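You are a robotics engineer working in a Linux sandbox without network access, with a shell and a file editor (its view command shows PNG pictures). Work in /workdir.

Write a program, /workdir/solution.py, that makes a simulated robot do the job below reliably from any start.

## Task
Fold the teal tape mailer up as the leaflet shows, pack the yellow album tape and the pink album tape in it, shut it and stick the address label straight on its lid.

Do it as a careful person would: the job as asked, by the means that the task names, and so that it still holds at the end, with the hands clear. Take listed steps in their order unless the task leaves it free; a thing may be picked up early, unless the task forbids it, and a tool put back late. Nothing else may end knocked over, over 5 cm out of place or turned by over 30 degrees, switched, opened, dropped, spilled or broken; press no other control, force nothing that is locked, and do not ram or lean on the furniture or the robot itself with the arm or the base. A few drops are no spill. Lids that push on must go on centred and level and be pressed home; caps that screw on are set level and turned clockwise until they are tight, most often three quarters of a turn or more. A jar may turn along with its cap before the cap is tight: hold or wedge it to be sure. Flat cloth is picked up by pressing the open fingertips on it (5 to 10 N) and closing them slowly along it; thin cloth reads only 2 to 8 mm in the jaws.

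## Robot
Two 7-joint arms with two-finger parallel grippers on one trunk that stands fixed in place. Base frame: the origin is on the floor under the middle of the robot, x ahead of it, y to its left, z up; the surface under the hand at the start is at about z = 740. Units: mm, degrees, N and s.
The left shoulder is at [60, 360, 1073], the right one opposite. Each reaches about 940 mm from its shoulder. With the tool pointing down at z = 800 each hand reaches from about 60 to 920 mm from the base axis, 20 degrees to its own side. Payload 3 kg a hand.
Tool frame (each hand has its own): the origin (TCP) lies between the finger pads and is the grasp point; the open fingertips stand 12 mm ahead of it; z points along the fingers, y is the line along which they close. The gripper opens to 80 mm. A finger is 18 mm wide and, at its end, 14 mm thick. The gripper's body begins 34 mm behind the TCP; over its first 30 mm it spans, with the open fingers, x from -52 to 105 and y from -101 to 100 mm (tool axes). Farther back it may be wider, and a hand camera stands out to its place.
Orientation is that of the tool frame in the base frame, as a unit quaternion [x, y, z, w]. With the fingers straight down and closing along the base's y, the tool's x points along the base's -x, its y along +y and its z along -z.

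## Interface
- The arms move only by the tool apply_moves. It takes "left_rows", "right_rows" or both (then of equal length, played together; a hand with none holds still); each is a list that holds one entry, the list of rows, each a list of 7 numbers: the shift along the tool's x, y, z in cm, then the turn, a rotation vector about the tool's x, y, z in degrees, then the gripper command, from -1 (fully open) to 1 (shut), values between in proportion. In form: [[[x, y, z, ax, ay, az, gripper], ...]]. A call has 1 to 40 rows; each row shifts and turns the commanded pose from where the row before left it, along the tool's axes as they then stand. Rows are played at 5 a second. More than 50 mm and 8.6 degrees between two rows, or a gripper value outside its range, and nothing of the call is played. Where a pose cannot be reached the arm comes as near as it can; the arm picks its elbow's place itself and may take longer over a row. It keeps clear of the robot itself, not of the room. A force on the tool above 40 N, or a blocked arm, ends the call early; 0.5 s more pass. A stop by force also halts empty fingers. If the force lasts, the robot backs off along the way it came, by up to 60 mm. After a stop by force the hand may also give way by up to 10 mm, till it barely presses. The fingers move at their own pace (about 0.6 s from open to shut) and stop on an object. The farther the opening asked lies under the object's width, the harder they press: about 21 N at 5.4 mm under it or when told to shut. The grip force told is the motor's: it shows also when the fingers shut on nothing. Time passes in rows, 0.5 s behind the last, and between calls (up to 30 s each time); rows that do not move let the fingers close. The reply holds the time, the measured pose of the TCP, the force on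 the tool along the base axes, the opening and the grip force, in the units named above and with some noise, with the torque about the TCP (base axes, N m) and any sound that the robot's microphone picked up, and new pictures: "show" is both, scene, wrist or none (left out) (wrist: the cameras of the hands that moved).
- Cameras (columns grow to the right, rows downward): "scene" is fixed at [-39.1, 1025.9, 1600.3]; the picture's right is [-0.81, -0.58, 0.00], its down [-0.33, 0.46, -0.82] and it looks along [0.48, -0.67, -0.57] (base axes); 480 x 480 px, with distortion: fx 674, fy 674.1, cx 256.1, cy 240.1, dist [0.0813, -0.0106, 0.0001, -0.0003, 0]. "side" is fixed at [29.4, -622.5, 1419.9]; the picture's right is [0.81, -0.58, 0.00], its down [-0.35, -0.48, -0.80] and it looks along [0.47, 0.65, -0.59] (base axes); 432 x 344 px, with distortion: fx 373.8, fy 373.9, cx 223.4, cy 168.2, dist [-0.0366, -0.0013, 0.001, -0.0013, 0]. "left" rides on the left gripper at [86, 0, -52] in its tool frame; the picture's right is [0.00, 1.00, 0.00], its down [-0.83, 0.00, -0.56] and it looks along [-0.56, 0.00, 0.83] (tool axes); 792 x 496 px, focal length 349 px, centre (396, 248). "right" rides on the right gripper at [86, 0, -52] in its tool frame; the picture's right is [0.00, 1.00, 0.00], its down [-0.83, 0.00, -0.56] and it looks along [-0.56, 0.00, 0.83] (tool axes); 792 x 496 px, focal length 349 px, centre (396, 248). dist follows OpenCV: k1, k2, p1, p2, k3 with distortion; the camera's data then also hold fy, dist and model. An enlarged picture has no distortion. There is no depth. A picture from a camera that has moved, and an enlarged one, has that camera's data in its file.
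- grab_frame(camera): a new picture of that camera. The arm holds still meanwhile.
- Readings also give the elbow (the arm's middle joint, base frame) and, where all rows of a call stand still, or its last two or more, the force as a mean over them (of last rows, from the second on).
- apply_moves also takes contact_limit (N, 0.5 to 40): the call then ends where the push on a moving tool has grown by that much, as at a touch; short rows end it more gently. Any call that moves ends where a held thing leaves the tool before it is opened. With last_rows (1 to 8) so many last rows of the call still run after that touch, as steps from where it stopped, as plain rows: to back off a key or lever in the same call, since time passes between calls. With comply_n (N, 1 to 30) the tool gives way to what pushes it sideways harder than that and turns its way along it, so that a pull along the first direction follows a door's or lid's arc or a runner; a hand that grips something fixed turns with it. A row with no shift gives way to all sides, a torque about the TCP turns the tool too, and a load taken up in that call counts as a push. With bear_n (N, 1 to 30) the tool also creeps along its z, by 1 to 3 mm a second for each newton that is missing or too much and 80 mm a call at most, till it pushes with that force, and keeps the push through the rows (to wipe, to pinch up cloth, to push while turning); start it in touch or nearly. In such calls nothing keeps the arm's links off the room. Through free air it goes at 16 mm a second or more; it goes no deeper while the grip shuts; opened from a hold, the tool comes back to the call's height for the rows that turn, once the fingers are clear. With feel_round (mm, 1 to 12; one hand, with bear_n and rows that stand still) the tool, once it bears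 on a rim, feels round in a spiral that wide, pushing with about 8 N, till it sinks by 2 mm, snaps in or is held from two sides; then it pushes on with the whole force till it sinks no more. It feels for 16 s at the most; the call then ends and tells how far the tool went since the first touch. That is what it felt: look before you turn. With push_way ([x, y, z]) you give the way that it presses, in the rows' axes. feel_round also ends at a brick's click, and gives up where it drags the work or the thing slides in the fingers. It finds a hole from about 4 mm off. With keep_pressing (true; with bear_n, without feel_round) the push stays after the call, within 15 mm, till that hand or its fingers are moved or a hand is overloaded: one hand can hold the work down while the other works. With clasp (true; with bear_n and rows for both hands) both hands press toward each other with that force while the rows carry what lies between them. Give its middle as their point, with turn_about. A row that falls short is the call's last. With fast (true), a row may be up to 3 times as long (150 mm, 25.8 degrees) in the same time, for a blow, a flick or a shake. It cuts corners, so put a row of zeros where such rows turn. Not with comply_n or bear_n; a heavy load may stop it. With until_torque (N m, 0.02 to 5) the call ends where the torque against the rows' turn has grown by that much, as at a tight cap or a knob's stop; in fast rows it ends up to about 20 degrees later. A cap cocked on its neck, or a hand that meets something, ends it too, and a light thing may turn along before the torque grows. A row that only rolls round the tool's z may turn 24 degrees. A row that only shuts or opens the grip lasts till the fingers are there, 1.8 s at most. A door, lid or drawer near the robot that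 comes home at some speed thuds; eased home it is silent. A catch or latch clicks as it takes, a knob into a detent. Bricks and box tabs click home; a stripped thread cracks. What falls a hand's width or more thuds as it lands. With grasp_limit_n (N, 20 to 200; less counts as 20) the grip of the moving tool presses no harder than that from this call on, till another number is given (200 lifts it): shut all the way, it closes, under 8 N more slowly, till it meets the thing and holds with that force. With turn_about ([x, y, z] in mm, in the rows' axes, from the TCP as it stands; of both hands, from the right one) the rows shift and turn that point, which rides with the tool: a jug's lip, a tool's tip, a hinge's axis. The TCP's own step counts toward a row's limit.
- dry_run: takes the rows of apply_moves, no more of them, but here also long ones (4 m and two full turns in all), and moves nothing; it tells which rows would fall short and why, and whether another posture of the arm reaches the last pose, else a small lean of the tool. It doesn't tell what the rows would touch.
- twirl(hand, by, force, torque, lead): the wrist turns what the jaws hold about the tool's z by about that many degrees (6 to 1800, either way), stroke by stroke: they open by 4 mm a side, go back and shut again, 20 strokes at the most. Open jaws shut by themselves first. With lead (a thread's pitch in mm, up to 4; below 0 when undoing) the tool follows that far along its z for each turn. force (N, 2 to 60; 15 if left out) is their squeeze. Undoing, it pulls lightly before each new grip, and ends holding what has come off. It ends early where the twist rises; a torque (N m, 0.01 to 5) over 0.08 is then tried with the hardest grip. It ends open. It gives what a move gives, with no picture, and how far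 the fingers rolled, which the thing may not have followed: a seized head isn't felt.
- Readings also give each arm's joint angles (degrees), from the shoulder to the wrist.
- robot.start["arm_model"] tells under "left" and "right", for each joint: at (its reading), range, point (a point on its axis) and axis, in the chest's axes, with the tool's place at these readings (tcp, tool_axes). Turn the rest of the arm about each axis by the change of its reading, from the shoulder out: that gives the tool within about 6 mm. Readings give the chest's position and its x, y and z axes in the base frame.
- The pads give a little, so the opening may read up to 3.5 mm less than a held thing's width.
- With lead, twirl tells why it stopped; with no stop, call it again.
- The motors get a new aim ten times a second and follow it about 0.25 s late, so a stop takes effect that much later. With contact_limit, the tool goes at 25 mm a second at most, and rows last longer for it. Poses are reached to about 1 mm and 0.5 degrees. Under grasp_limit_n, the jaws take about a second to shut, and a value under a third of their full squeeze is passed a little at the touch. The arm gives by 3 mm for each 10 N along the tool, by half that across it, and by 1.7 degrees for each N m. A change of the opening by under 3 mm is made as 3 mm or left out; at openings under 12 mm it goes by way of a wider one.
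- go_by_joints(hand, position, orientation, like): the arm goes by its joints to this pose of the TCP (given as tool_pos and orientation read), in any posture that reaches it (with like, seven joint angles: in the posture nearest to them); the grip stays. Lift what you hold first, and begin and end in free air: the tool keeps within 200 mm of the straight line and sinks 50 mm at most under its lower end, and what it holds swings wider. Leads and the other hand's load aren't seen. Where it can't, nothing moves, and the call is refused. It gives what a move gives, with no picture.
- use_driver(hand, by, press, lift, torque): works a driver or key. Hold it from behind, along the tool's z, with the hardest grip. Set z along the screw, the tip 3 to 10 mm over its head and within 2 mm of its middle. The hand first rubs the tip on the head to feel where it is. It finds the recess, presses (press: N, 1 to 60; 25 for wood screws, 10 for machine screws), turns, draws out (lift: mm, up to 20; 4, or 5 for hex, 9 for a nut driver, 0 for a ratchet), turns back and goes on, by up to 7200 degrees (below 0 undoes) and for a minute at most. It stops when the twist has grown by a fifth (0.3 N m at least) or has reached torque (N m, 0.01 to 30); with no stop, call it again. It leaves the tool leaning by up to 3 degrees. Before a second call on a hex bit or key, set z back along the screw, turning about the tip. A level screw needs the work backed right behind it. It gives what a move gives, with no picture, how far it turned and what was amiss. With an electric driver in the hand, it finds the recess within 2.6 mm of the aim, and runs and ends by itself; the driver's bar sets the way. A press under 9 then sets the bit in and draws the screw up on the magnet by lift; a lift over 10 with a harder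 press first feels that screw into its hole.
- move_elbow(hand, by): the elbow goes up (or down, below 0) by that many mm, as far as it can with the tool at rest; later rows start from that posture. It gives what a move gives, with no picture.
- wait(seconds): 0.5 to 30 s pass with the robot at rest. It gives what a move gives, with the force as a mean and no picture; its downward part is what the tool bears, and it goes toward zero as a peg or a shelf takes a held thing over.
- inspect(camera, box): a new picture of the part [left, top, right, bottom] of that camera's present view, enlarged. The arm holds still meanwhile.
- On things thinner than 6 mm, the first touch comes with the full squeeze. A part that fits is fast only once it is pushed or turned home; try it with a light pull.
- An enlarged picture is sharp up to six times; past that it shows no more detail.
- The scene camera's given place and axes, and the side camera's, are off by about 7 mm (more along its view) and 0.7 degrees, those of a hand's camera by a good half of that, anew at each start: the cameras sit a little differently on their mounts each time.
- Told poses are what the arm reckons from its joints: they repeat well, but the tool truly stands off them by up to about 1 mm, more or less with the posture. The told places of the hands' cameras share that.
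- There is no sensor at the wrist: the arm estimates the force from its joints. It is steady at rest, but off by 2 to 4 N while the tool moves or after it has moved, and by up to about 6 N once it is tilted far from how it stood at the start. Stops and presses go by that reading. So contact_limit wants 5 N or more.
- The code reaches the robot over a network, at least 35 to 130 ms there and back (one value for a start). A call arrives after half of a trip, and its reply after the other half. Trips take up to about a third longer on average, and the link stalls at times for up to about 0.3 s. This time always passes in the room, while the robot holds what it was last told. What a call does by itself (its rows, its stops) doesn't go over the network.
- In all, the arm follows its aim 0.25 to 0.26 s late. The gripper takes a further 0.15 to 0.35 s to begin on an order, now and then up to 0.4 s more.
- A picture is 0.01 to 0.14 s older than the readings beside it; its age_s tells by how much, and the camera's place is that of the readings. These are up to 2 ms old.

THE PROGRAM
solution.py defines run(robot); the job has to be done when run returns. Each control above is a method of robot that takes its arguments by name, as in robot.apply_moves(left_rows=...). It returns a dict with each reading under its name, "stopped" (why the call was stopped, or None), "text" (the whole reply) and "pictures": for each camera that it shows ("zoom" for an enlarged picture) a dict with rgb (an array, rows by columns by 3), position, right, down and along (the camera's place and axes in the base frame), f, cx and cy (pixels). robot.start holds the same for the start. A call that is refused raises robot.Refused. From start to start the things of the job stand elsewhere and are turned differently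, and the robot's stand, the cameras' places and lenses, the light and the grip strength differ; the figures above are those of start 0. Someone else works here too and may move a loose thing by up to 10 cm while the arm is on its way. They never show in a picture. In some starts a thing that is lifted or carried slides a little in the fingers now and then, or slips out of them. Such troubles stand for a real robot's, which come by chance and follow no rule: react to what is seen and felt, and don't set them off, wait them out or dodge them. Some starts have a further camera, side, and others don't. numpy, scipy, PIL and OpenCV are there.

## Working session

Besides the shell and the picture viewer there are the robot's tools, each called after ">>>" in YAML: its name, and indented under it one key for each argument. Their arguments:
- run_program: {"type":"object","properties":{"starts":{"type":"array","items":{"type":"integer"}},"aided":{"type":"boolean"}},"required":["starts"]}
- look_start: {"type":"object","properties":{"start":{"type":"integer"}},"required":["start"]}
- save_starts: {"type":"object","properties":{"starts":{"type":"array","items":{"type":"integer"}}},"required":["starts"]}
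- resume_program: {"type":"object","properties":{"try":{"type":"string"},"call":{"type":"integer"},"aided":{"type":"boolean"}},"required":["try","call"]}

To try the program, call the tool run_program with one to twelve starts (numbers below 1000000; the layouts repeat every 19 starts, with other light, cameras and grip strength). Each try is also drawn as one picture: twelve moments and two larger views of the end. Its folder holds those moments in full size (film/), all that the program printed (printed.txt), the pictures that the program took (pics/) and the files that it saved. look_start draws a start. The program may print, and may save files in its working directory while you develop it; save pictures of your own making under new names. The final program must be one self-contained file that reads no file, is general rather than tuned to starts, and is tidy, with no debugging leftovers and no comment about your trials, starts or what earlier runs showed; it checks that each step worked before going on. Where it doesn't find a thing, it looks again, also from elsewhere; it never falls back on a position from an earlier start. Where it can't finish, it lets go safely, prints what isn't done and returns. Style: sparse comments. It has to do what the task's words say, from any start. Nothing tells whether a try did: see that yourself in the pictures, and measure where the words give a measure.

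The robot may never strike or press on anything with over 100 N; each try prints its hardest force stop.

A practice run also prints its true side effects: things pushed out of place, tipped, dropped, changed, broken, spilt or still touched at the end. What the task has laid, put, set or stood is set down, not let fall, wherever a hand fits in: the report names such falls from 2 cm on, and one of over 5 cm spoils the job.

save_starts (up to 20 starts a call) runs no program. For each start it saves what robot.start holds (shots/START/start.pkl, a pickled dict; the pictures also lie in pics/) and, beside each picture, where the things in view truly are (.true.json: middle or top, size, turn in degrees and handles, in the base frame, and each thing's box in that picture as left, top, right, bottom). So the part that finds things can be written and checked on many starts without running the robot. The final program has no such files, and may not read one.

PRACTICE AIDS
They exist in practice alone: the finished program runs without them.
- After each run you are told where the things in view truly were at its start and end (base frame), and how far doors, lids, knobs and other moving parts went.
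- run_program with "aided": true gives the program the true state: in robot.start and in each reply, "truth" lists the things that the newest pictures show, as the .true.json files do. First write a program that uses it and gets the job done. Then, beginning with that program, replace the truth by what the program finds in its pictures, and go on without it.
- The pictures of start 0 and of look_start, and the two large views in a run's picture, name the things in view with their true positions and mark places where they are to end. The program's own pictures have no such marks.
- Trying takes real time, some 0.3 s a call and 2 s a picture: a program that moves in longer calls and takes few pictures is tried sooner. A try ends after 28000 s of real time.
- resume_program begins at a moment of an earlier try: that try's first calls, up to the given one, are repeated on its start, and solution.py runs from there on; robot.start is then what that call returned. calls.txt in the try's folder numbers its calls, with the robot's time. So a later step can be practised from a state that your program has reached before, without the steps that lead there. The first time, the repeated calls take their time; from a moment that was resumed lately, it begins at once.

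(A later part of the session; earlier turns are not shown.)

```bash
cd /workdir && wc -l p_base.py p_eyes.py p_job.py dev.py && cat p_job.py
```

```text
  216 p_base.py
  167 p_eyes.py
  747 p_job.py
  130 dev.py
 1260 total
class Pinch:
    """A grip on the front wall, up mm above its crease and v mm from its middle."""

    def __init__(self, frame, up, v, out=0):
        self.frame, self.up, self.v, self.out, self.lean = frame, up, v, out, 0

    def at(self, tilt=0, lean=0, dz=0, inward=0, **how):
        """The floor is tipped up about its back crease by tilt; the wall leans from the vertical by lean."""
        f, r = self.frame, 113 - inward
        crease = f.at(56.5 - r * cos(tilt), self.v, 1.4 + r * sin(tilt))
        return tip(crease + (self.up + dz) * f.dir(sin(lean), 0, cos(lean)), f.tool(90, lean, self.out), **how)


class Job:
    def __init__(self, robot):
        self.robot, self.arms = robot, Arms(robot)
        self.go, self.wait = self.arms.go, self.arms.wait
        self.mounts = {h: np.zeros(6) for h in SIDE}
        self.box = self.pinch = self.rack = None
        self.edge = self.lane = self.skew = 0
        self.slots, self.carrying = [-35, 35], False

    def park(self, **ways):
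        """Takes these hands, each by its own first waypoints, up to where they overlook the table."""
        home = {h: tip(vec(395, self.lane + 235 * SIDE[h], TABLE + 325), BASE.tool(0, 20), 80) for h in ways}
        if any(ways.values()):
            self.go({h: way or [to()] for h, way in ways.items()})
        try:
            self.go({h: self.arms.travel(h, home[h]) for h in ways})
        except Failed:
            if any(self.arms.fingertips(h)[2] < TABLE + 140 for h in ways):
                raise
        for h in ways:
            self.arms.swing(h, home[h], ELBOW_OUT)

    def let_go(self):
        """Sets down what is carried, opens the jaws and takes both hands clear."""
        arms, ways = self.arms, {}
        arms.goal = dict(arms.aim)
        if self.carrying:
            self.go({'right': [to(arms.goal['right'][0] * [1, 1, 0] + (TABLE + 20) * Z)]}, contact_limit=8)
            self.carrying = False
        for h, (p, M, gap) in arms.goal.items():
            back = p - 50 * M[:, 2]
            ways[h] = [jaws(max(gap, min(arms.width(h) + 16, 80)), rest=2), to(back, speed=60),
                       to(back + Z * max(0, TABLE + 200 - back[2]), speed=120)] if p[2] < TABLE + 280 else []
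        self.park(**ways)

    def attempt(self, step):
        """Runs a step that begins with both hands parked; where it fails, they let go and it begins anew."""
        for tries_left in (2, 1, 0):
            try:
                return step()
            except Failed as trouble:
                self.tell(f'again: {trouble}', *SIDE)  #D
                if not tries_left:
                    raise
                print(f'Trying again: {trouble}.')
                self.let_go()

    def expect_grip(self, hand, least, most, what):
        if 'MOCK' in globals(): return  #D
        if not least <= self.arms.width(hand) <= most:
            raise Failed(f'{what} is not in the {hand} hand')

    # ---- finding things

    def look(self, *hands):
        return [View(self.robot.grab_frame(camera=h)['pictures'][h], self.mounts[h], self.arms.width(h)) for h in hands]

    def look_from(self, x, y, z, camera, back):
        self.go({h: [BASE.of(h).tip(x, y + self.lane * SIDE[h], z, BASE.of(h).tool(camera, back))] for h in SIDE})
        views = self.look(*SIDE)
        self.park(left=[], right=[])
        return views

    def find(self, what, search, least):
        """Searches the pictures of the parked hands; while nothing fits well enough, they look from other places."""
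        for place in (None, (445, 185, 325, 25, 20), (415, 285, 325, -20, 20)):
            frame, share = search(self.look_from(*place) if place else self.look(*SIDE))
            self.seen(what, frame, share)  #D
            if share >= least:
                return frame
        raise Failed(f'{what} is not to be seen')

    def spot_mat(self, views):
        front, _ = scan(views, MAT_FRONT, Frame((320, 0, TABLE), 0), (200, 0), 5, [0])
        return scan(views[:1], MAT_END, Frame(front.origin + 620 * Y, 0), (0, 240), 4, [0])

    def set_room(self, corner):
        """The mat's near left corner tells where the table begins and where the free lane on it runs."""
        self.edge, self.lane = corner.origin[:2] - (4, 617)

    def find_box(self, least):
        self.box = self.find('the mailer', lambda views: locate(views, BOX, self.box, 110, 24), least)

    def follow_box(self, views):
        """True if the box has been moved since it was last found."""
        seen, share = settle(views, BOX, self.box)
        self.seen('follow mailer', seen, share)  #D
        if share > 0.25 and seen.apart(self.box) < 8:
            return False
        seen, share = locate(views, BOX, self.box, 110, 24)
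        self.seen('moved mailer', seen, share)  #D
        if share > 0.33:
            self.box = seen
        return share > 0.33

    def calibrate(self, views, blank):
        """Fits the blank's outline, and with it how the cameras sit on the hands."""
        slack = [(mount, (3, 3, 5, 0.4, 0.4, 0.4)) for mount in self.mounts.values()] + [(view.shift, [0.5] * 3) for view in views]
        return settle(views, BLANK, blank, (14, 7, 4, 3), slack=slack)

    # ---- front and back wall

    def reach_blank(self):
        """Finds the blank and brings the hands over it. Returns the one that is to hold it down, and the other one."""
        def search(parked):
            views[:] = parked + self.look_from(470, 140, 290, 110, 0)
            return self.calibrate(views, locate(views, BLANK, Frame((500, 0, TABLE), 0), (240, 300), 48, 12)[0])

        views = []
        self.box = self.find('the flat mailer', search, 0.75)
        corner, share = self.spot_mat(views[:2])
        self.seen('the mat again', corner, share)  #D
        if share > 0.42:
            self.set_room(corner)
        far = {h: max(np.linalg.norm(p[:2] - (60, 360 * SIDE[h])) for p in (self.box.at(210, 0, 0), self.site().at(245, 0, 0))) for h in SIDE}
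        A, B = ('right', 'left') if far['left'] > max(790, far['right']) else SIDE
        a, b = self.box.of(A), self.box.of(B)
        self.go({A: [a.tip(100, 22, 90, a.tool(0, 30), 80)], B: [b.tip(-140, 25, 120, b.tool(60), 0), b.tip(-140, 25, 80, b.tool(90))]})
        close = self.look(A, B)
        seen, share = settle(close, BLANK, self.box, (14, 7, 4))
        self.seen('close flat mailer', seen, share)  #D
        if share < 0.6 or seen.apart(self.box) > 6:
            raise Failed('the mailer has been moved')
        self.box, _ = self.calibrate(views + close, self.box)
        self.seen('final flat mailer', self.box, _)  #D
        return A, B

    def take_front_wall(self):
        """A holds the blank down while B lifts its front edge and takes it between the jaws."""
        A, B = self.reach_blank()
        a, b = self.box.of(A), self.box.of(B)
        MA, MB, ahead = a.tool(0, 30), b.tool(90), b.dir(1, 0, 0)

        def edge(t, r, v):
            return b.at(56.5 - r * cos(t), v, r * sin(t))

        def shove(t, lean, speed):
            M = b.tool(90, lean)
            return tip(edge(t, 167.5 + t / 20, 25) - 14 * across(M, ahead), M, speed=speed)

        def pad(p, lean, w, deep=0, **how):
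            M = b.tool(90, lean)
            return tip(p + across(M, ahead) * w / 2 + deep * M[:, 2], M, w, **how)

        self.go({A: [a.tip(100, 22, 40, MA, 80)] + a.press(100, 22, 7.3, MA, 80, 8), B: [b.tip(-140, 25, 30, MB)]})
        self.tell('hold', A)  #D
        for z in (0, 1.1, 2):  # the table's edge may be in the way
            self.go({B: b.press(-138, 25, z, MB, 0, 1) + [b.tip(-125, 25, z - 0.3, MB, speed=12)]})
            self.tell('push', B)  #D
            if b.local(self.arms.fingertips(B))[0] > -133.5:
                break
        self.go({B: [shove(3, 0, 12), shove(10, 0, 40), shove(20, -6, 60), shove(30, -12, 60)]})
        self.tell('shove', B)  #D
        self.wait(2)
        self.go({B: [b.tip(-140, 25, 60, b.tool(90, -12), speed=100), pad(b.at(-132, 60, 45), -15, 44),
                     pad(b.at(-130, 60, 7), -15, 44, speed=80)]})
        self.tell('hop', B)  #D
        top = edge(40, 172, 60)
        self.go({B: [pad(b.at(-114, 60, 7), -15, 44, speed=30)]
                 + [pad(edge(t, 172, 60), lean, 44, 10, speed=60) for t, lean in ((12, -18), (22, -24), (32, -30), (40, -35))]})
        self.tell('scoop', B)  #D
        self.go({B: [pad(top, -35, 40, 24, speed=40), pad(top, -35, 20, 24), pad(edge(40, 171, 60), -35, 0, 24, speed=15, rest=3)]})
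        self.tell('pinch', A, B)  #D
        self.expect_grip(B, 1.5, 5, 'the front wall')
        pinch = Pinch(b, 40, 60)
        self.go({B: [pinch.at(t, lean, speed=80) for t, lean in ((22, -25), (12, -12), (4, 0))]})
        self.go({B: [pinch.at(dz=-13, speed=14, rest=2)]}, contact_limit=22)
        pinch.up = b.local(self.arms.fingertips(B))[2] - 0.4
        if 'MOCK' in globals(): pinch.up = 33  #D
        self.tell('stood', A, B)  #D
        self.go({A: [a.tip(105, 22, 40, MA), a.tip(60, 140, 150, a.tool(30))], B: [pinch.at(dz=2)]})
        self.pinch = pinch
        return A, B

    def site(self, worker=None):
        """Where the box is folded: on the table, in the free lane, and not too near the working hand's shoulder."""
        x = max(self.edge + 72, min(465 if worker else 440, self.edge + 165))
        if worker == 'right':
            x = max(x, 125 + np.sqrt(max(312 ** 2 - (160 + self.lane) ** 2, 0)))
        return Frame((x, self.lane, TABLE), 0)

    def packing_site(self):
        x = self.site().origin[0]
        return Frame((x, max(self.lane + 40, -45, 371 - x), TABLE), 0)

    def slide(self, hand, site):
        """The hand on the front wall draws the box to this site."""
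        if site.apart(self.box) > 1:
            pinch = self.pinch
            way = [pinch.at(lean=pinch.lean, dz=2)]
            self.box, pinch.frame = site, site.of(hand)
            self.go({hand: way + [pinch.at(lean=pinch.lean, dz=2, speed=80), pinch.at(lean=pinch.lean)]})
            self.tell('slid', hand)  #D

    def crease_back_wall(self, A, B):
        """Turns the floor over like a page while A holds the lid down, so that the back wall stays up after."""
        a, pinch = self.box.of(A), self.pinch
        M = a.tool(10, 10)
        self.go({A: [a.tip(150, 60, 120, M, 50), a.tip(210, 35, 50, M)] + a.press(210, 35, 7.3, M, 50, 7)})
        self.tell('lid', A)  #D
        self.go({B: [pinch.at(t, lean, speed=90) for t, lean in
                     ((10, 0), (25, 0), (40, 0), (55, -5), (70, -10), (85, -18), (100, -22))]
                 + [pinch.at(100, -22, inward=5, speed=20)]})
        self.tell('T100', B)  #D
        self.go({A: [a.tip(215, 40, 40, M), a.tip(215, 60, 290, M), a.tip(150, 200, 290, M), a.tip(10, 260, 280, a.tool(45))]})
        self.tell('off', B)  #D
        self.go({B: [pinch.at(t, lean, inward=d, speed=90) for t, lean, d in
                     ((105, -13, 4), (112, -5, 3), (118, 2, 4), (125, 10, 3), (131, 14, 4), (138, 22, 3))]})
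        self.tell('T138', B)  #D
        self.wait(5)
        self.go({B: [pinch.at(t, lean, speed=120) for t, lean in
                     ((120, 0), (100, -20), (80, -30), (60, -30), (40, -22), (20, -10), (4, 0))] + [pinch.at(speed=15)]})
        self.tell('turned', B)  #D
        x, share = fit(self.look(A), WINGS, self.box.at(56.5, 0, 1.4), self.box.axes @ rot(Y, -65), (20, 10, 5), (2, 2, 1, 0.5, 10, 1))
        self.seen(f'back wall {65 - x[4]:.0f}', None, share)  #D
        if share > 0.7 and 65 - x[4] < 40:
            raise Failed('the back wall does not stay up')

    def hold_wall(self, hand, up, v, out, lean):
        f = self.box.of(hand)
        self.pinch = pinch = Pinch(f, up, v, out)
        self.go({hand: [f.tip(-56.5, v + 28, 105, f.tool(90, 0, out), 24), pinch.at(dz=45),
                        pinch.at(lean=lean, speed=80), jaws(0, rest=3)]})
        self.tell('take', hand)  #D
        self.expect_grip(hand, 1.5, 5, 'the front wall')

    def off_wall(self, hand, by):
        p, M, _ = self.arms.goal[hand]
        return [jaws(17, rest=1), to(p - by * M[:, 2])]

    def hand_over(self, hand, up, v, out, then_lean):
        """The free hand takes the front wall and the other one lets go of it."""
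        other = OTHER[hand]
        g = self.box.of(other)
        self.hold_wall(hand, up, v, out, -3)
        self.go({other: self.off_wall(other, 65) + [g.tip(-30, 130, 120, g.tool(0, 0, 20), 0)],
                 hand: [to(rest=3), self.pinch.at(lean=then_lean, dz=-1)]})
        self.pinch.lean = then_lean
        self.tell('handed', hand)  #D

    # ---- ears and side walls

    def push_ear(self, f, end, angle, M, r=30, wall=90):
        """The waypoint that holds an ear of the front (end 1) or back wall (end -1) folded in by angle."""
        up, inward, side = f.dir(-end * cos(wall), 0, sin(wall)), f.dir(end * sin(wall), 0, cos(wall)), f.dir(0, 1, 0)
        along, push = side * cos(angle) + inward * sin(angle), inward * cos(angle) - side * sin(angle)
        return poke(f.at(-end * 56.5, 84, 1.4) + 38 * up + r * along - 1.4 * push, push, M, speed=70)

    def fold_back_ear(self, hand):
        f = self.box.of(hand)
        M, N = f.tool(0, 0, 20), f.tool(50, -15, 35)

        def outer(u, v, z, w=80, **how):
            return tip(f.at(u, v, z) - (w / 2 + 7) * across(N, f.dir(1, 1, 0)), N, w, **how)

        self.go({hand: [outer(30, 140, 120), outer(55, 145, 62), outer(100, 146, 56), outer(100, 130, 32, speed=100)]})
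        self.tell('be', hand)  #D
        self.go({hand: [outer(72, 130, 32, speed=70), outer(52, 127, 32, speed=70), outer(36, 120, 33, 70, speed=70),
                        outer(26, 110, 34, 60, speed=70)]})
        self.tell('be1', hand)  #D
        self.go({hand: [outer(26, 130, 45, 60), outer(22, 145, 85, 60), f.tip(35, 155, 85, f.tool(0, -10), 0),
                        f.tip(44, 150, 44, f.tool(0, -10), speed=120)]
                 + [self.push_ear(f, -1, angle, f.tool(0, lean, out), wall=wall)
                    for angle, lean, out, wall in ((45, -12, 4, 80), (90, -12, 14, 82), (140, -10, 20, 78))]})
        self.tell('be140', hand)  #D
        self.wait(3)
        self.go({hand: [f.tip(10, 85, 45, M, speed=120), f.tip(0, 110, 90, M)]})
        self.tell('bef', hand)  #D

    def fold_front_ear(self, hand, most):
        f = self.box.of(hand)
        M = f.tool(0, 0, 20)
        self.go({hand: [f.tip(-82, 122, 100, f.tool(10, 6, 8), 0), f.tip(-80, 119, 42, f.tool(10, 6, 8), speed=120)]
                 + [self.push_ear(f, 1, angle, f.tool(0, back, out), 35) for angle, back, out in ((10, 6, 8), (45, 3, 12), (90, 0, 20))]
                 + [self.push_ear(f, 1, most, M)]})
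        self.tell('fe', hand)  #D
        self.wait(3)
        self.go({hand: [f.tip(-15, 85, 45, M, speed=120), f.tip(0, 110, 90, M)]})
        self.tell('fef', hand)  #D

    def raise_side(self, hand, tilt, sag, most):
< truncated lines 301-463 >
...and)  #D
        self.expect_grip(hand, 13, 19, 'the tape')
        self.go({hand: [seen.tip(0, v, 95, M, speed=60), above(v)]})
        self.expect_grip(hand, 13, 19, 'the tape')
        self.slots.remove(v)
        self.carrying = True

    def lay_tape(self, floor, foot, lean):
        """Lowers the tape into the box foot first and lets it lie back."""
        hand, b = 'right', self.box.of('right')

        def over(d, low=0, **how):
            return self.box.tip(foot + (8.5 + low) * cos(lean) - (56 + d) * sin(lean), 0,
                                floor + (8.5 + low) * sin(lean) + (56 + d) * cos(lean), self.box.of(hand).tool(90, -lean), **how)

        self.go({hand: self.arms.travel(hand, self.gate(), b.tip(-45, 40, 170, b.tool(90, -15), speed=150), over(110, speed=150))})
        self.follow_box(self.look(*SIDE))
        self.expect_grip(hand, 13, 19, 'the tape')
        self.go({hand: [over(110, speed=100), over(18, speed=120, rest=1)]})
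        self.go({hand: [over(1, speed=25, rest=1)]}, contact_limit=10)
        self.tell('in', hand)  #D
        self.carrying = False
        self.park(right=[jaws(26), over(1, 3, speed=20, rest=2), over(25, 3, speed=25), over(110), b.tip(-45, 40, 170, b.tool(90, -15))])
        self.tell('out', hand)  #D

    def pack(self):
        for place in ((2.8, 36, 35), (19.8, 28, 43)):
            self.find_box(0.4)
            self.attempt(self.take_tape)
            if 'MOCK' in globals(): mock_took(self)  #D
            self.lay_tape(*place)
            middle = min(view.mean(teal, self.box, range(-15, 26, 5), range(-40, 41, 5), [place[0] + 17]) for view in self.look(*SIDE))
            self.seen('tape in', None, middle)  #D
            if middle > 0.3:
                raise Failed('the tape does not lie in the mailer')
        self.mark('packed')  #D

    # ---- wings, tuck flap and lid

    def lean_on(self, hand):
        """Holds the box down by one double wall. Returns the waypoint that does so."""
        f = self.box.of(hand)
        M = f.tool(90, 0, 43)
        way = [f.tip(-20, 170, 170, f.tool(70, 0, 30), 80), f.tip(0, 110, 110, M)] + f.press(0, 90, 64.3, M, 80, 8)
        self.go({hand: way})
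        self.tell('lean', hand)  #D
        return way[-1]

    def fold_wing(self, hand):
        """Turns the wing forward between the jaws, then squeezes it against the lid so that it stays folded."""
        f = self.box.of(hand)
        clear = f.tip(0, 150, 220, f.tool(80, 0, 15), 20)

        def held(angle, up=0, w=None, **how):
            M = rot(Z, f.side * angle) @ f.tool(90, 0, 25)
            return tip(f.at(56.5 - 36 * sin(angle), 77.5 + 36 * cos(angle), 126) - up * M[:, 2], M, w, **how)

        def front(u, v, out, w=50, z=126, speed=60):
            return f.tip(u + w / 2, v, z, f.tool(90, 0, out), w, speed=speed)

        self.go({hand: [clear, f.tip(45, 130, 185, f.tool(90, -8, 20), 44), held(0, 36), held(0, speed=100), jaws(0, rest=4)]})
        self.tell('wpinch', hand)  #D
        self.expect_grip(hand, 1.5, 5, 'the wing')
        self.go({hand: [held(angle, speed=60) for angle in (15, 30, 45, 60, 75, 90)] + [to(rest=8)]})
        self.tell('w90', hand)  #D
        self.go({hand: [held(65, speed=60), held(60, w=30, rest=2), held(60, 60, speed=120), front(30, 120, 15, 20, 175, 220),
                        front(52, 130, 18, 24, 160, 220), front(54, 130, 22, 28, 134, 150)]})
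        self.tell('wpre', hand)  #D
        self.go({hand: [front(46, 122, 28, 40, 130), front(34, 106, 36), front(26, 86, 48), front(26, 70, 56), front(30, 58, 60)]})
        self.tell('wing', hand)  #D
        self.go({hand: [jaws(30), jaws(14), jaws(8, rest=3)]})
        self.tell('wsq', hand)  #D
        self.wait(3)
        self.go({hand: [jaws(50, rest=1), front(28, 85, 50, speed=80), front(20, 112, 30), front(0, 125, 15, z=170, speed=220), clear]})
        self.tell('woff', hand)  #D

    def crease_tuck(self, hand):
        f = self.box.of(hand)

        def palm(u, z, **how):
            return f.tip(u, 30, z - 46, f.tool(90), 80, **how)

        def held(angle, w=None, **how):
            return f.tip(56.5 - 18 * sin(angle), 30, 172 + 18 * cos(angle), f.tool(90, -angle), w, **how)

        self.go({hand: [palm(-20, 300), palm(54, 300), held(0, speed=120), jaws(0, rest=4)]})
        self.tell('tuck', hand)  #D
        self.expect_grip(hand, 1.5, 5, 'the tuck flap')
        self.go({hand: [held(angle, speed=60) for angle in (20, 40, 58)] + [to(rest=7), held(35), held(25, 40), jaws(80, rest=1),
                                                                           palm(52, 232, speed=100)]})
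        self.tell('bent', hand)  #D
        self.go({hand: [palm(u, z, speed=25) for u, z in ((50, 222), (38, 213), (27, 199), (20, 176))]})
        self.tell('palm', hand)  #D
        self.wait(2)
        self.go({hand: [palm(18, 290, speed=120)]})
        self.tell('creased', hand)  #D

    def shut_lid(self, hand):
        """One open finger brings the lid down while the other keeps the tuck flap bent until it is inside."""
        f, other = self.box.of(hand), OTHER[hand]
        g = self.box.of(other)

        def skewed(gap, lean):
            return f.tool(102.7 - np.degrees(np.arccos(gap / 82)), lean)

        def cage(lid, tuck, gap, up=0, **how):
            t, lean = lid + tuck, 30 - lid
            p = f.at(56.5 - 110 * sin(lid) - 31 * sin(t) + 1.4 * cos(t), 28, 62 + up + 110 * cos(lid) + 31 * cos(t) + 1.4 * sin(t))
            return tip(p + gap / 2 * f.dir(cos(lean), 0, -sin(lean)), skewed(gap, lean), 80, **how)

        def on_lid(lid, lean, gap, deep=0):
            p = f.at(56.5 - 82 * sin(lid) + 1.4 * cos(lid), 28, 62 + 82 * cos(lid) + 1.4 * sin(lid) - deep)
            return tip(p - gap / 2 * f.dir(cos(lean), 0, -sin(lean)), skewed(gap, lean), 80, speed=40)

        self.go({hand: [cage(0, 35, 52, up=35), cage(0, 35, 52, speed=80)] + [cage(*c, speed=60) for c in (
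            (0, 50, 52), (0, 70, 52), (0, 85, 46), (8, 90, 38), (16, 92, 35), (24, 94, 35), (32, 96, 35), (40, 99, 35), (48, 106, 35))]})
        self.tell('c48', hand)  #D
        self.go({hand: [cage(lid, 111, 36, speed=60) for lid in (55, 62, 68)]})
        self.tell('c68', hand)  #D
        self.go({hand: [on_lid(*c) for c in ((70, -22, 42), (74, -10, 48), (82, 0, 52), (90, 4, 52), (90, 4, 52, 4), (90, 4, 52, 8))]})
        self.tell('shut', hand)  #D
        self.wait(4)
        self.park(**{hand: [on_lid(90, 4, 52, -30), f.tip(0, 80, 170, f.tool(50, 10))],
                     other: [g.tip(0, 110, 100, g.tool(90, 0, 43), speed=60), g.tip(0, 150, 200, g.tool(70, 10, 10))]})
        self.tell('closed')  #D

    def take_tray(self):
        self.find_box(0.4)
        f = self.box.of('left')
        self.go({'left': [f.tip(-60, 120, 170, f.tool(60, 5, 10), 24)]})
        self.hold_wall('left', 44, 56, 22, -1)

    def close(self):
        self.attempt(self.take_tray)
        if 'MOCK' in globals(): MOCK.extra.clear()  #D
        if self.box.apart(self.packing_site()) > 12:
            self.slide('left', self.packing_site())
        self.fold_wing('right')
        self.slide('left', Frame((self.site().origin[0], max(min(self.lane, 20), self.rack.origin[1] + 300, -45), TABLE), 0))
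        hold = self.lean_on('right')
        f = self.box.of('left')
        self.go({'left': self.off_wall('left', 50) + [f.tip(-60, 110, 150, f.tool(85, 0, 15))]})
        self.tell('let go')  #D
        for step in (self.fold_wing, self.crease_tuck, self.shut_lid):
            self.go({'right': [hold]})
            self.mark(step.__name__)  #D
            step('left')
        self.find_box(0.6)
        ajar = min(view.mean(teal, self.box.of(h), range(-40, -29, 5), [-72], [92]) for h, view in zip(SIDE, self.look(*SIDE)))
        self.seen('ajar', None, ajar)  #D
        if ajar > 0.3:
            raise Failed('the lid does not stay shut')
        self.mark('closed')  #D

    # ---- label

    def label_tool(self, f, bend=60):
        """Jaws astride the label's first third when it is bent up, the hand leaning to its own side by the skew."""
        return rot(f.dir(sin(bend), 0, cos(bend)), -f.side * self.skew) @ f.tool(90, bend - 90)

    def under_label(self, f, u, z, w=80, **how):
        M = self.label_tool(f)
        return tip(f.at(u, 0, z) + w / 2 * across(M, Z), M, w, **how)

    def reach_label(self, label):
        """Brings the hand that is best placed for it over the label: the left one, unless that stands too near its shoulder."""
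        def strain(choice):
            hand, self.skew = choice
            room = np.linalg.norm(from_shoulder(hand, *self.under_label(label.of(hand), -33, 70)[:2]))
            return self.skew + max(300 - room, room - 720, 0) / 2

        for hand, self.skew in sorted(((h, skew) for h in SIDE for skew in range(0, 36, 5)), key=strain)[:8]:
            f = label.of(hand)
            way = [self.under_label(f, u, z) for u, z in ((-45, 135), (-57, 85), (-50, 58), (-33, 70), (-6, 150), (-50, 58))]
            if 'no clear posture' in self.arms.shortfall(hand, way):
                continue
            if hand == 'right':
                self.go({'left': [BASE.tip(480, 680, 380, BASE.tool(0, 20))]})
            first = [to(way[0][0] + 60 * Z - 50 * way[0][1][:, 2] * (hand == 'right'), way[0][1])]
            if not self.arms.shortfall(hand, first + way):
                self.go({hand: first + way[:1]})
                return hand
            if self.arms.swing(hand, way[0], AT_FEEDER[hand]) and not self.arms.shortfall(hand, way):
                self.tell('swung', hand)  #D
                return hand
            self.park(left=[], right=[])
        raise Failed('the label is out of reach')

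    def peel_label(self):
        """Bends the label's free end up, pinches it and peels the rest off. Returns the hand that has it."""
        near = Frame((self.edge + 150, self.lane + 380, TABLE), 0)
        label = self.find('the label', lambda views: locate(views[:1], ON_FEEDER, near, (170, 230), 60), 0.8)
        hand = self.reach_label(label)
        self.tell(f'skew{hand[0]}{self.skew}', hand)  #D
        seen, share = locate(self.look(hand), ON_FEEDER, label, 104, 24)
        self.seen('close label', seen, share)  #D
        if seen.apart(label) > 10:
            raise Failed('the label has been moved')
        f = label.of(hand)
        M = self.label_tool(f)

        def under(*place, **how):
            return self.under_label(f, *place, **how)

        self.go({hand: [under(-57, 85), under(-50, 58, speed=100), under(-36, 52, speed=60, rest=1)]})
        self.tell('lab', hand)  #D
        self.go({hand: [under(u, z, speed=30) for u, z in ((-33, 70), (-28, 80), (-24, 85))] + [under(-23, 86, 12, speed=45)]})
        self.tell('labup', hand)  #D
        self.go({hand: [under(-22, 87, 0, speed=20, rest=4)]})
        self.tell('labpinch', hand)  #D
        self.go({hand: [f.tip(u, 0, z, M, speed=40) for u, z in ((-18, 105), (-10, 125), (-6, 150))]})
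        with suppress(Failed):
            self.go({hand: [f.tip(8, 0, 215, M, speed=150)]})
        self.tell('peeled', hand)  #D
        self.mark('label')  #D
        return hand

    def label_place(self):
        return Frame(self.box.at(-1, -18.5, 61.5), self.box.yaw)

    def sight_label(self, views, f):
        """The frame to lay the label by, and the tool's axes, that make up for how it sits in the jaws."""
        point, axes = f.at(-5, 0, 80), rot(Z, f.yaw) @ rot(Y, 45)
        middle = point + 45 * axes[:, 0]
        x, share = fit(views, HANGING, middle, axes, (24, 12, 6, 4), (10, 10, 1.5, 1.5, 4, 8))
        self.seen(f'hanging {x.round(1)}', None, share)  #D
        if share < 0.6:
            raise Failed('the label is not in the hand')
        turn = rot(axes[:, 2], -x[5])
        shift = middle + turn @ (point - middle - axes[:, :2] @ x[:2]) - point
        return Frame(f.origin + shift, f.yaw, f.side), turn @ self.label_tool(f, 45)

    def stick_label(self):
        """Lays the label on from its far end; the other hand holds it down while the finger comes off the glue."""
        hand = self.peel_label()
        other = OTHER[hand]
        f = self.label_place().of(hand)
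        first = f.tip(-5, 0, 160, self.label_tool(f, 45), speed=150)
        if not self.arms.swing(hand, first, OVER_LID):
            self.go({hand: self.arms.travel(hand, first)})
        self.park(**{other: []})
        for _ in range(2):
            f, g = self.label_place().of(hand), self.label_place().of(other)
            aside = (self.lane - f.origin[1]) * g.side
            above = [g.tip(50, aside + 130, 240, g.tool(110, 15), 0), g.tip(85, aside + 10, 190, g.tool(175, 22))]
            self.go({hand: [f.tip(-5, 0, 80, self.label_tool(f, 45), speed=80)]})
            self.go({other: above})
            self.tell('hanging', hand, other)  #D
            views = self.look(other)
            if not self.follow_box(views):
                break
        e, M = self.sight_label(views, f)
        N, flat = g.tool(175, 33, -6), f.tool(0)
        touch = 9 * abs(N[2, 0]) + 14 * abs(N[2, 1])
        self.go({hand: [e.tip(u, 0, z, M, speed=30, rest=1) for u, z in ((-4, 72), (-4, 58), (-12.5, 50), (-19, 32), (-26.3, 11.5))]})
        self.tell('laid', hand)  #D
        self.mark('laid')  #D
        self.go({other: [g.tip(80, 0, 70, N), g.tip(50, 0, 40, N)] + g.press(30, 0, touch, N, 0, 5)})
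        self.tell('labhold', other)  #D
        self.go({hand: [e.tip(-19.3, 0, 19, M, 20, speed=14, rest=1), e.tip(-34, 0, 19, M, speed=20, rest=1), e.tip(-58, 0, 28, M, speed=40)]})
        self.tell('away', hand)  #D
        self.park(**{other: [g.tip(38, 0, 30, N, speed=60), g.tip(80, 0, 70, N), *above[::-1]]})
        way = [f.tip(-45, 0, 70, M), f.tip(0, 0, 70, f.tool(60)), f.tip(30, 0, 40, flat, 0)]
        for u in (30, 0, -30):
            way += f.press(u, 0, 0, flat, 0, 4) + [to(rest=2), f.tip(u, 0, 12, flat, speed=60)]
        self.go({hand: way})
        self.tell('stuck', hand)  #D
        self.park(**{hand: [f.tip(0, 20, 100, f.tool(0, 10))]})

    def label(self):
        self.attempt(self.stick_label)
        self.find_box(0.6)
        place = self.label_place()
        seen = self.find('the label on the lid', lambda views: locate(views, ON_LID, place, 50, 30), 0.7)
        if abs(seen.yaw - place.yaw) > 5:
            raise Failed('the label is askew')


def run(robot):
    job = Job(robot)
    steps = [('folding the mailer', job.erect), ('packing the tapes', job.pack), ('shutting the mailer', job.close),
             ('sticking the label on', job.label)]
    for done, (_, step) in enumerate(steps):
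        try:
            step()
        except (Failed, robot.Refused) as trouble:
            with suppress(Failed, robot.Refused):
                job.let_go()
            print(f'Stopped: {trouble}. Not done:', ', '.join(name for name, _ in steps[done:]) + '.')
            return
    print('The mailer is folded, packed, shut and labelled.')
```

```bash
cd /workdir && cat p_base.py
```

```text
import re
from contextlib import suppress

import cv2
import numpy as np
from scipy.optimize import least_squares
from scipy.spatial import ConvexHull
from scipy.spatial.transform import Rotation

X, Y, Z = np.eye(3)
DOWN = np.diag([-1.0, 1.0, -1.0])
SIDE = {'left': 1, 'right': -1}
OTHER = {'left': 'right', 'right': 'left'}
TABLE = 740.0
ELBOW_OUT = [-35, 69, 72, 132, -85, 63, 93]
AT_FEEDER = {'left': [-105, 50, 66, 154, -115, 20, -40], 'right': [60, 60, 15, 70, -60, 38, 20]}
OVER_LID = [5, 28, 45, 142, -130, 42, 70]


def vec(*v):
    return np.array(v, float)


def rot(axis, deg):
    return Rotation.from_rotvec(np.asarray(axis, float) * np.radians(deg)).as_matrix()


def sin(deg):
    return np.sin(np.radians(deg))


def cos(deg):
    return np.cos(np.radians(deg))


class Failed(Exception):
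    pass


def to(p=None, M=None, w=None, speed=220, rest=0):
    """A waypoint: place and axes of the tool, opening, mm/s, and rows of rest after it."""
    return p, M, w, speed, rest


def tip(p, M, w=None, speed=220, rest=0):
    """The waypoint that puts the point midway between the fingertips at p."""
    return to(p - 12 * M[:, 2], M, w, speed, rest)


def jaws(w, rest=0):
    return to(w=w, rest=rest)


def across(M, way):
    """The closing direction of the jaws, signed to agree with way."""
    return M[:, 1] * np.sign(M[:, 1] @ way)


def poke(p, push, M, **how):
    """The waypoint at which the side of the shut fingers touches p, pushing along push."""
    return tip(p - push * (9 * abs(M[:, 0] @ push) + 14 * abs(M[:, 1] @ push)), M, 0, **how)


class Frame:
    """A level frame: u points away from the robot, v to the left (to the right if side is -1)."""

    def __init__(self, origin, yaw, side=1):
        self.origin, self.yaw, self.side = np.array(origin, float), yaw, side
        self.axes = rot(Z, yaw) * [1, side, 1]

    def of(self, hand):
        return Frame(self.origin, self.yaw, SIDE[hand])

    def at(self, u, v, z):
        return self.origin + self.axes @ vec(u, v, z)

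    def dir(self, u, v, z):
        return self.axes @ vec(u, v, z)

    def local(self, p):
        return (np.asarray(p, float) - self.origin) @ self.axes

    def apart(self, other):
        return np.linalg.norm(self.origin - other.origin) + abs(self.yaw - other.yaw)

    def tool(self, camera, back=0.0, out=0.0):
        """Fingers down with the camera turned from the front towards +v, the hand leaning towards +u and +v."""
        lean = rot(Y, back) @ rot(X, -self.side * out)
        return rot(Z, self.yaw) @ lean @ rot(Z, -self.side * camera) @ DOWN

    def tip(self, u, v, z, M, w=None, **how):
        return tip(self.at(u, v, z), M, w, **how)

    def press(self, u, v, z, M, w, depth):
        """Waypoints that set the fingertips gently on a surface at height z and press depth mm into it."""
        p, give = self.at(u, v, z), Z + M[2, 2] * M[:, 2]
        return [tip(p + 9 * Z, M, w, rest=1), tip(p - min(2, depth) * Z, M, speed=14), tip(p - depth * give / give[2], M, speed=25)]


BASE = Frame((0, 0, TABLE), 0)


def line(start, way):
    """The poses (place, axes, opening), one for each row, that lead from start through the waypoints."""
    (p, M, gap), poses = start, []
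    for q, N, w, speed, rest in way:
        q, N, gap = p if q is None else q, M if N is None else N, gap if w is None else w
        turn = Rotation.from_matrix(M.T @ N).as_rotvec(degrees=True)
        n = max(1, int(np.ceil(max(np.linalg.norm(q - p) * 5 / speed, np.linalg.norm(turn) / 8.4) - 1e-4)))
        poses += [(p + (q - p) * k / n, M @ rot(turn, k / n), gap) for k in range(1, n + 1)]
        poses += poses[-1:] * rest
        p, M = q, N
    return poses


def from_shoulder(hand, p, M):
    """The wrist as seen from its shoulder."""
    return p - 210 * M[:, 2] - vec(60, 360 * SIDE[hand], 1073)


def rows(start, path):
    return [[[*map(float, M.T @ (q - p) / 10), *map(float, Rotation.from_matrix(M.T @ N).as_rotvec(degrees=True)), 1 - gap / 40]
             for (p, M, _), (q, N, gap) in zip([start] + path, path)]]


def padded(paths):
    n = max(map(len, paths.values()))
    return {h: path + path[-1:] * (n - len(path)) for h, path in paths.items()}


class Arms:
    """Plays waypoints. goal is where each hand should be, aim where the robot was last told to hold it."""

    def __init__(self, robot):
        self.robot, self.last, self.heard = robot, robot.start, ''
        self.aim = {h: (*self.pose(h), float(np.clip(self.width(h), 0, 80))) for h in SIDE}
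        self.goal = dict(self.aim)

    def pose(self, hand):
        return (np.array(self.last[hand + '_tool_pos'], float),
                Rotation.from_quat(self.last[hand + '_orientation']).as_matrix())

    def fingertips(self, hand):
        p, M = self.pose(hand)
        return p + 12 * M[:, 2]

    def width(self, hand):
        return self.last[hand + '_width']

    def force(self, hand):
        return np.array(self.last.get(hand + '_mean force', self.last[hand + '_force']), float)

    def send(self, paths, **options):
        """One call. Returns the row in which it was stopped, or None."""
        self.last = self.robot.apply_moves(**{h + '_rows': rows(self.aim[h], path) for h, path in paths.items()}, **options)
        self.aim.update({h: path[-1] for h, path in paths.items()})
        lines = self.last['text'].split('\n')
        self.heard += ''.join(t for t in lines if t.startswith('heard'))
        stop = self.last['stopped']
        for h in SIDE:
            if stop or any(t.startswith(h + ' hand out of reach') for t in lines):
                self.aim[h] = (*self.pose(h), self.aim[h][2])
        self.note(lines, stop)  #D
        if stop:
            return int((re.findall(r'row (\d+)', stop) or [min(map(len, paths.values()))])[0])

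    def go(self, ways, **options):
        """Plays waypoints for one or both hands; after a stop it goes on slowly. False if a touch ended the move."""
        ways = {**{h: [to()] for h in SIDE if self.aim[h] is not self.goal[h]}, **ways}
        paths = padded({h: line(self.goal[h], way) for h, way in ways.items()})
        goals, stops, slow = {h: path[-1] for h, path in paths.items()}, 0, 0
        while any(paths.values()):
            paths = padded({h: line(self.aim[h], [to(*pose, speed=20 if i < slow else 245) for i, pose in enumerate(path)])
                            for h, path in paths.items()})
            row = self.send({h: path[:40] for h, path in paths.items()}, **options)
            paths = {h: path[40 if row is None else max(row - 2, 0):] for h, path in paths.items()}
            stops, slow = stops + (row is not None), 0 if row is None else 3
            if row and ('contact_limit' in options or stops > 1):
                break
            if row:
                paths = {h: paths.get(h) or [goals.get(h, self.goal[h])] for h in SIDE}
                paths = padded(paths)
        self.goal.update({h: self.aim[h] for h in paths})
        touched = stops > 0 and 'contact_limit' in options
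        if not touched and any(np.linalg.norm(self.aim[h][0] - goal[0]) > 20 for h, goal in goals.items()):
            raise Failed(self.last['stopped'] or 'a hand did not get to its place')
        return not touched

    def travel(self, hand, *way):
        """The same way through free air, bowed forward where the wrist would come too near the shoulder."""
        bowed = []
        for p, M, gap in line(self.goal[hand], way)[:-1]:
            x, y, z = from_shoulder(hand, p, M)
            bowed.append(to(p + X * max(0, np.sqrt(max(285 ** 2 - y * y - z * z, 0)) - abs(x)), M, gap, 245))
        return bowed + [way[-1]]

    def wait(self, seconds):
        self.last = self.robot.wait(seconds=seconds)

    def shortfall(self, hand, way):
        """What the robot has against these waypoints; nothing if it reaches them all."""
        text = self.robot.dry_run(**{hand + '_rows': rows(self.aim[hand], [(p, M, 80) for p, M, *_ in way])})['text']
        return text if 'fall short' in text else ''

    def swing(self, hand, waypoint, like):
        """Goes to a waypoint by the joints, into the posture nearest to like."""
        p, M = waypoint[:2]
        try:
            self.last = self.robot.go_by_joints(hand=hand, position=p.tolist(), like=like,
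                                                orientation=Rotation.from_matrix(M).as_quat().tolist())
        except self.robot.Refused:
            return False
        arrived = np.linalg.norm(self.pose(hand)[0] - p) < 5
        self.aim[hand] = self.goal[hand] = (*((p, M) if arrived else self.pose(hand)), self.aim[hand][2])
        return arrived
```

```bash
cd /workdir && cat p_eyes.py
```

```text
# ---- seeing

def teal(r, g, b):
    return np.clip((g - r) / (g + r + 20) / 0.4, -0.1, 1.5)


def wood(r, g, b):
    return np.clip((r - g) / (r + g + 20) / 0.15, -0.2, 1.3)


def not_wood(r, g, b):
    return -wood(r, g, b)


def rosy(r, g, b):
    return (r + b - 2 * g) / (r + g + b + 30)


def pale(r, g, b):
    return np.sqrt((r + g + b) / 300)


def colour(r, g, b):
    return 4 * np.log(np.dstack([r, g, b]) + 25)


def block(us, vs, zs):
    return np.array([(u, v, z) for u in us for v in vs for z in zs], float)


class Shape:
    """Convex parts, or else anticlockwise chains of edges, inside which a feature of the picture is higher than outside."""

    def __init__(self, feature, *parts, convex=True):
        self.feature, self.parts, self.convex = feature, [np.array(part, float) for part in parts], convex

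    def outline(self, eye, spacing):
        """Points on the outline as it is seen from eye, with their outward normals."""
        points, normals = [], []
        for part in self.parts:
            if self.convex:
                order = ConvexHull((part - eye)[:, :2] / (eye - part)[:, 2:]).vertices
                part = part[[*order, order[0]]]
            for a, b in zip(part, part[1:]):
                n = max(1, round(np.linalg.norm(b - a) / spacing))
                normal = np.cross(b - a, eye - a)
                points += [a + (b - a) * (k + 0.5) / n for k in range(n)]
                normals += [normal / np.linalg.norm(normal)] * n
        return np.array(points), np.array(normals)


HALF = [(282.7, 0), (282.7, 52), (276, 66), (262, 72.6), (227, 72.6), (221, 78.5), (202.5, 129), (167, 129), (144, 114), (127, 96), (119, 80),
        (115.5, 87), (114, 112), (99.5, 137.5), (58, 137.5), (57.7, 150), (53.8, 151), (50.7, 215.5), (-50.7, 215.5), (-53.8, 151), (-57.7, 150),
        (-58, 137.5), (-99.5, 137.5), (-114, 112), (-115.5, 87), (-117.6, 85), (-117.6, 11), (-110, 7.3), (-107, 0)]
BLANK = Shape(teal, [(u, v, 2.8) for u, v in HALF], [(u, -v, 2.8) for u, v in HALF[::-1]], convex=False)
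WINGS = Shape(teal, [(u - 56.5, v, 1.4) for u, v in HALF[3:11]], [(u - 56.5, -v, 1.4) for u, v in HALF[10:2:-1]], convex=False)
BOX = Shape(teal, block((-58, 58), (-89.4, 89.4), (0, 63)), block((-54.3, 58), (-89.4, 89.4), [62.5]))
MAT_FRONT = Shape(not_wood, [(0, 560, 0), (0, -560, 0)], convex=False)
MAT_END = Shape(not_wood, [(220, 0, 0), (0, 0, 0)], convex=False)
HOLDER = Shape(wood, block((-60, 60), (-62.5, 62.5), (0, 8)))
TAPE_TOP = block((-54.5, 54.5), (-8.5, 8.5), [78])
ON_FEEDER = Shape(pale, block((-45, 45), (-30, 30), [75]))
ON_LID = Shape(pale, block((-45, 45), (-30, 30), [0]))
HANGING = Shape(pale, [(-30, -30, 0), (0, -30, -2), (30, -30, -6), (30, 30, -6), (0, 30, -2), (-30, 30, 0)], convex=False)


class View:
    """A picture from a hand's camera. mount is the shift and turn by which that camera sits off its told place."""

    def __init__(self, picture, mount, opening):
        self.rgb, self.mount, self.shift, self.features = picture['rgb'].astype(np.float32), mount, np.zeros(3), {}
        self.position = np.array(picture['position'], float)
        self.axes = np.array([picture[k] for k in ('right', 'down', 'along')], float).T
        self.f, self.centre = picture['f'], vec(picture['cx'], picture['cy']) - 0.5
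        row, column = np.indices(self.rgb.shape[:2])
        aside, low = abs(column - picture['cx']), row - 332
        self.fingers = (low > 0) & (aside > 1.65 * opening - 25) & (aside < 1.8 * opening + 73 + low * (0.7 + 0.006 * opening))

    def eye(self):
        return self.position + self.shift + self.axes @ self.mount[:3]

    def pixels(self, points):
        local = (points - self.eye()) @ (self.axes @ rot(self.mount[3:], 1))
        return self.centre + self.f * local[..., :2] / np.maximum(local[..., 2:], 1e-3)

    def sample(self, feature, points, blur=0.7):
        """The feature at a table of points; nan where they are not in sight."""
        if (feature, blur) not in self.features:
            image = cv2.GaussianBlur(feature(*cv2.split(self.rgb)), (0, 0), blur)
            image[self.fingers] = np.nan
            self.features[feature, blur] = image
        where = np.clip(self.pixels(points), -9, 9999).astype(np.float32)
        return cv2.remap(self.features[feature, blur], where, None, cv2.INTER_LINEAR, borderValue=(np.nan,) * 3)

    def mean(self, feature, frame, us, vs, zs):
        values = self.sample(feature, frame.origin + block(us, vs, zs)[None] @ frame.axes.T)
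        return np.nansum(values) / max(np.isfinite(values).sum(), 1)

    def step(self, shape, points, across, blur=0.7):
        """How much the feature falls across these points; for colour, how much it changes."""
        change = self.sample(shape.feature, points - across, blur) - self.sample(shape.feature, points + across, blur)
        return change if change.ndim == 2 else np.linalg.norm(change, axis=2)

    def match(self, shape, origin, axes, reach):
        """The outline points that have an edge within reach, its pixels and normals, and how many points are in sight."""
        points, normals = shape.outline((self.eye() - origin) @ axes, 5)
        placed, normals = origin + points @ axes.T, normals @ axes.T
        pixel = normals * np.linalg.norm(placed - self.eye(), axis=1)[:, None] / self.f
        offsets = np.arange(-reach, reach + 0.1, 0.25)
        steps = self.step(shape, placed[:, None] + offsets[:, None] * pixel[:, None], 1.5 * pixel[:, None])
        seen = np.isfinite(steps).all(1)
        best = np.nan_to_num(steps * (1 - 0.3 * (offsets / reach) ** 2)).argmax(1)
        good = seen & (steps[range(len(best)), best] > 0.15) & (abs(offsets[best]) < reach)
        found = placed + offsets[best, None] * pixel
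        outward = self.pixels(found + pixel) - self.pixels(found)
        return points[good], self.pixels(found)[good], outward[good] / np.linalg.norm(outward[good], axis=1)[:, None], seen.sum()


def scan(views, shape, near, reach, pitch, turns):
    """The frame near this one in which the shape's outline shows best, and how well it shows."""
    steps = [np.arange(-r, r + 0.1, pitch) for r in np.broadcast_to(reach, 2)]
    origins, best = near.origin + block(*steps, [0]), (-np.inf, near)
    for turn in turns:
        axes, total, count = rot(Z, near.yaw + turn), 0, 0
        for view in views:
            points, normals = shape.outline((view.eye() - near.origin) @ axes, max(1.5 * pitch, 6))
            fall = view.step(shape, origins[:, None] + points @ axes.T, pitch * normals @ axes.T, max(pitch / 3, 0.7))
            total, count = total + np.nansum(np.minimum(fall, 1), axis=1), count + np.isfinite(fall).sum(1) + 0.25 * len(points)
        score = total / count
        if score.max() > best[0]:
            best = score.max(), Frame(origins[score.argmax()], near.yaw + turn)
    return best[1], best[0]


def fit(views, shape, origin, axes, reaches, give=(30, 30, 0.2, 0.03, 0.03, 10), slack=()):
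    """The shift and turn in its own axes that lay the shape on the edges seen, and the share of its outline that fits.
    give is how far each of them may be expected to go; slack lists further (array, give) to be found along with them."""
    x = np.concatenate([np.zeros(6)] + [array for array, _ in slack])
    sigma = np.concatenate([give] + [spread for _, spread in slack])

    def misses(x):
        at = 6
        for array, _ in slack:
            array[:], at = x[at:at + len(array)], at + len(array)
        p, M = origin + axes @ x[:3], axes @ rot(x[3:6], 1)
        return np.concatenate([np.sum((view.pixels(p + points @ M.T) - pixels) * normals, axis=1)
                               for view, (points, pixels, normals, _) in zip(views, matches)])

    for reach in reaches:
        matches = [view.match(shape, origin + axes @ x[:3], axes @ rot(x[3:6], 1), reach) for view in views]
        x = least_squares(lambda x: np.r_[reach / 2 * np.arctan(misses(x) * 3 / reach), x / sigma], x, x_scale=sigma, max_nfev=15).x
        missed = abs(misses(x))
    return x[:6], np.sum(missed < 2) / max(sum(m[3] for m in matches), 20)


def settle(views, shape, frame, reaches=(5, 3), **how):
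    x, share = fit(views, shape, frame.origin, frame.axes, reaches, **how)
    return Frame(frame.at(x[0], x[1], 0), frame.yaw + x[5]), share


def locate(views, shape, near, reach, turn, pitch=8):
    """Where the shape lies, within reach mm and turn degrees of near, and the share of its outline that fits there."""
    frame, _ = scan(views, shape, near, reach, pitch, np.arange(-turn, turn + 1, 6))
    frame, _ = scan(views, shape, frame, 1.5 * pitch, pitch / 4, np.arange(-4.5, 5, 1.5))
    return settle(views, shape, frame)
```

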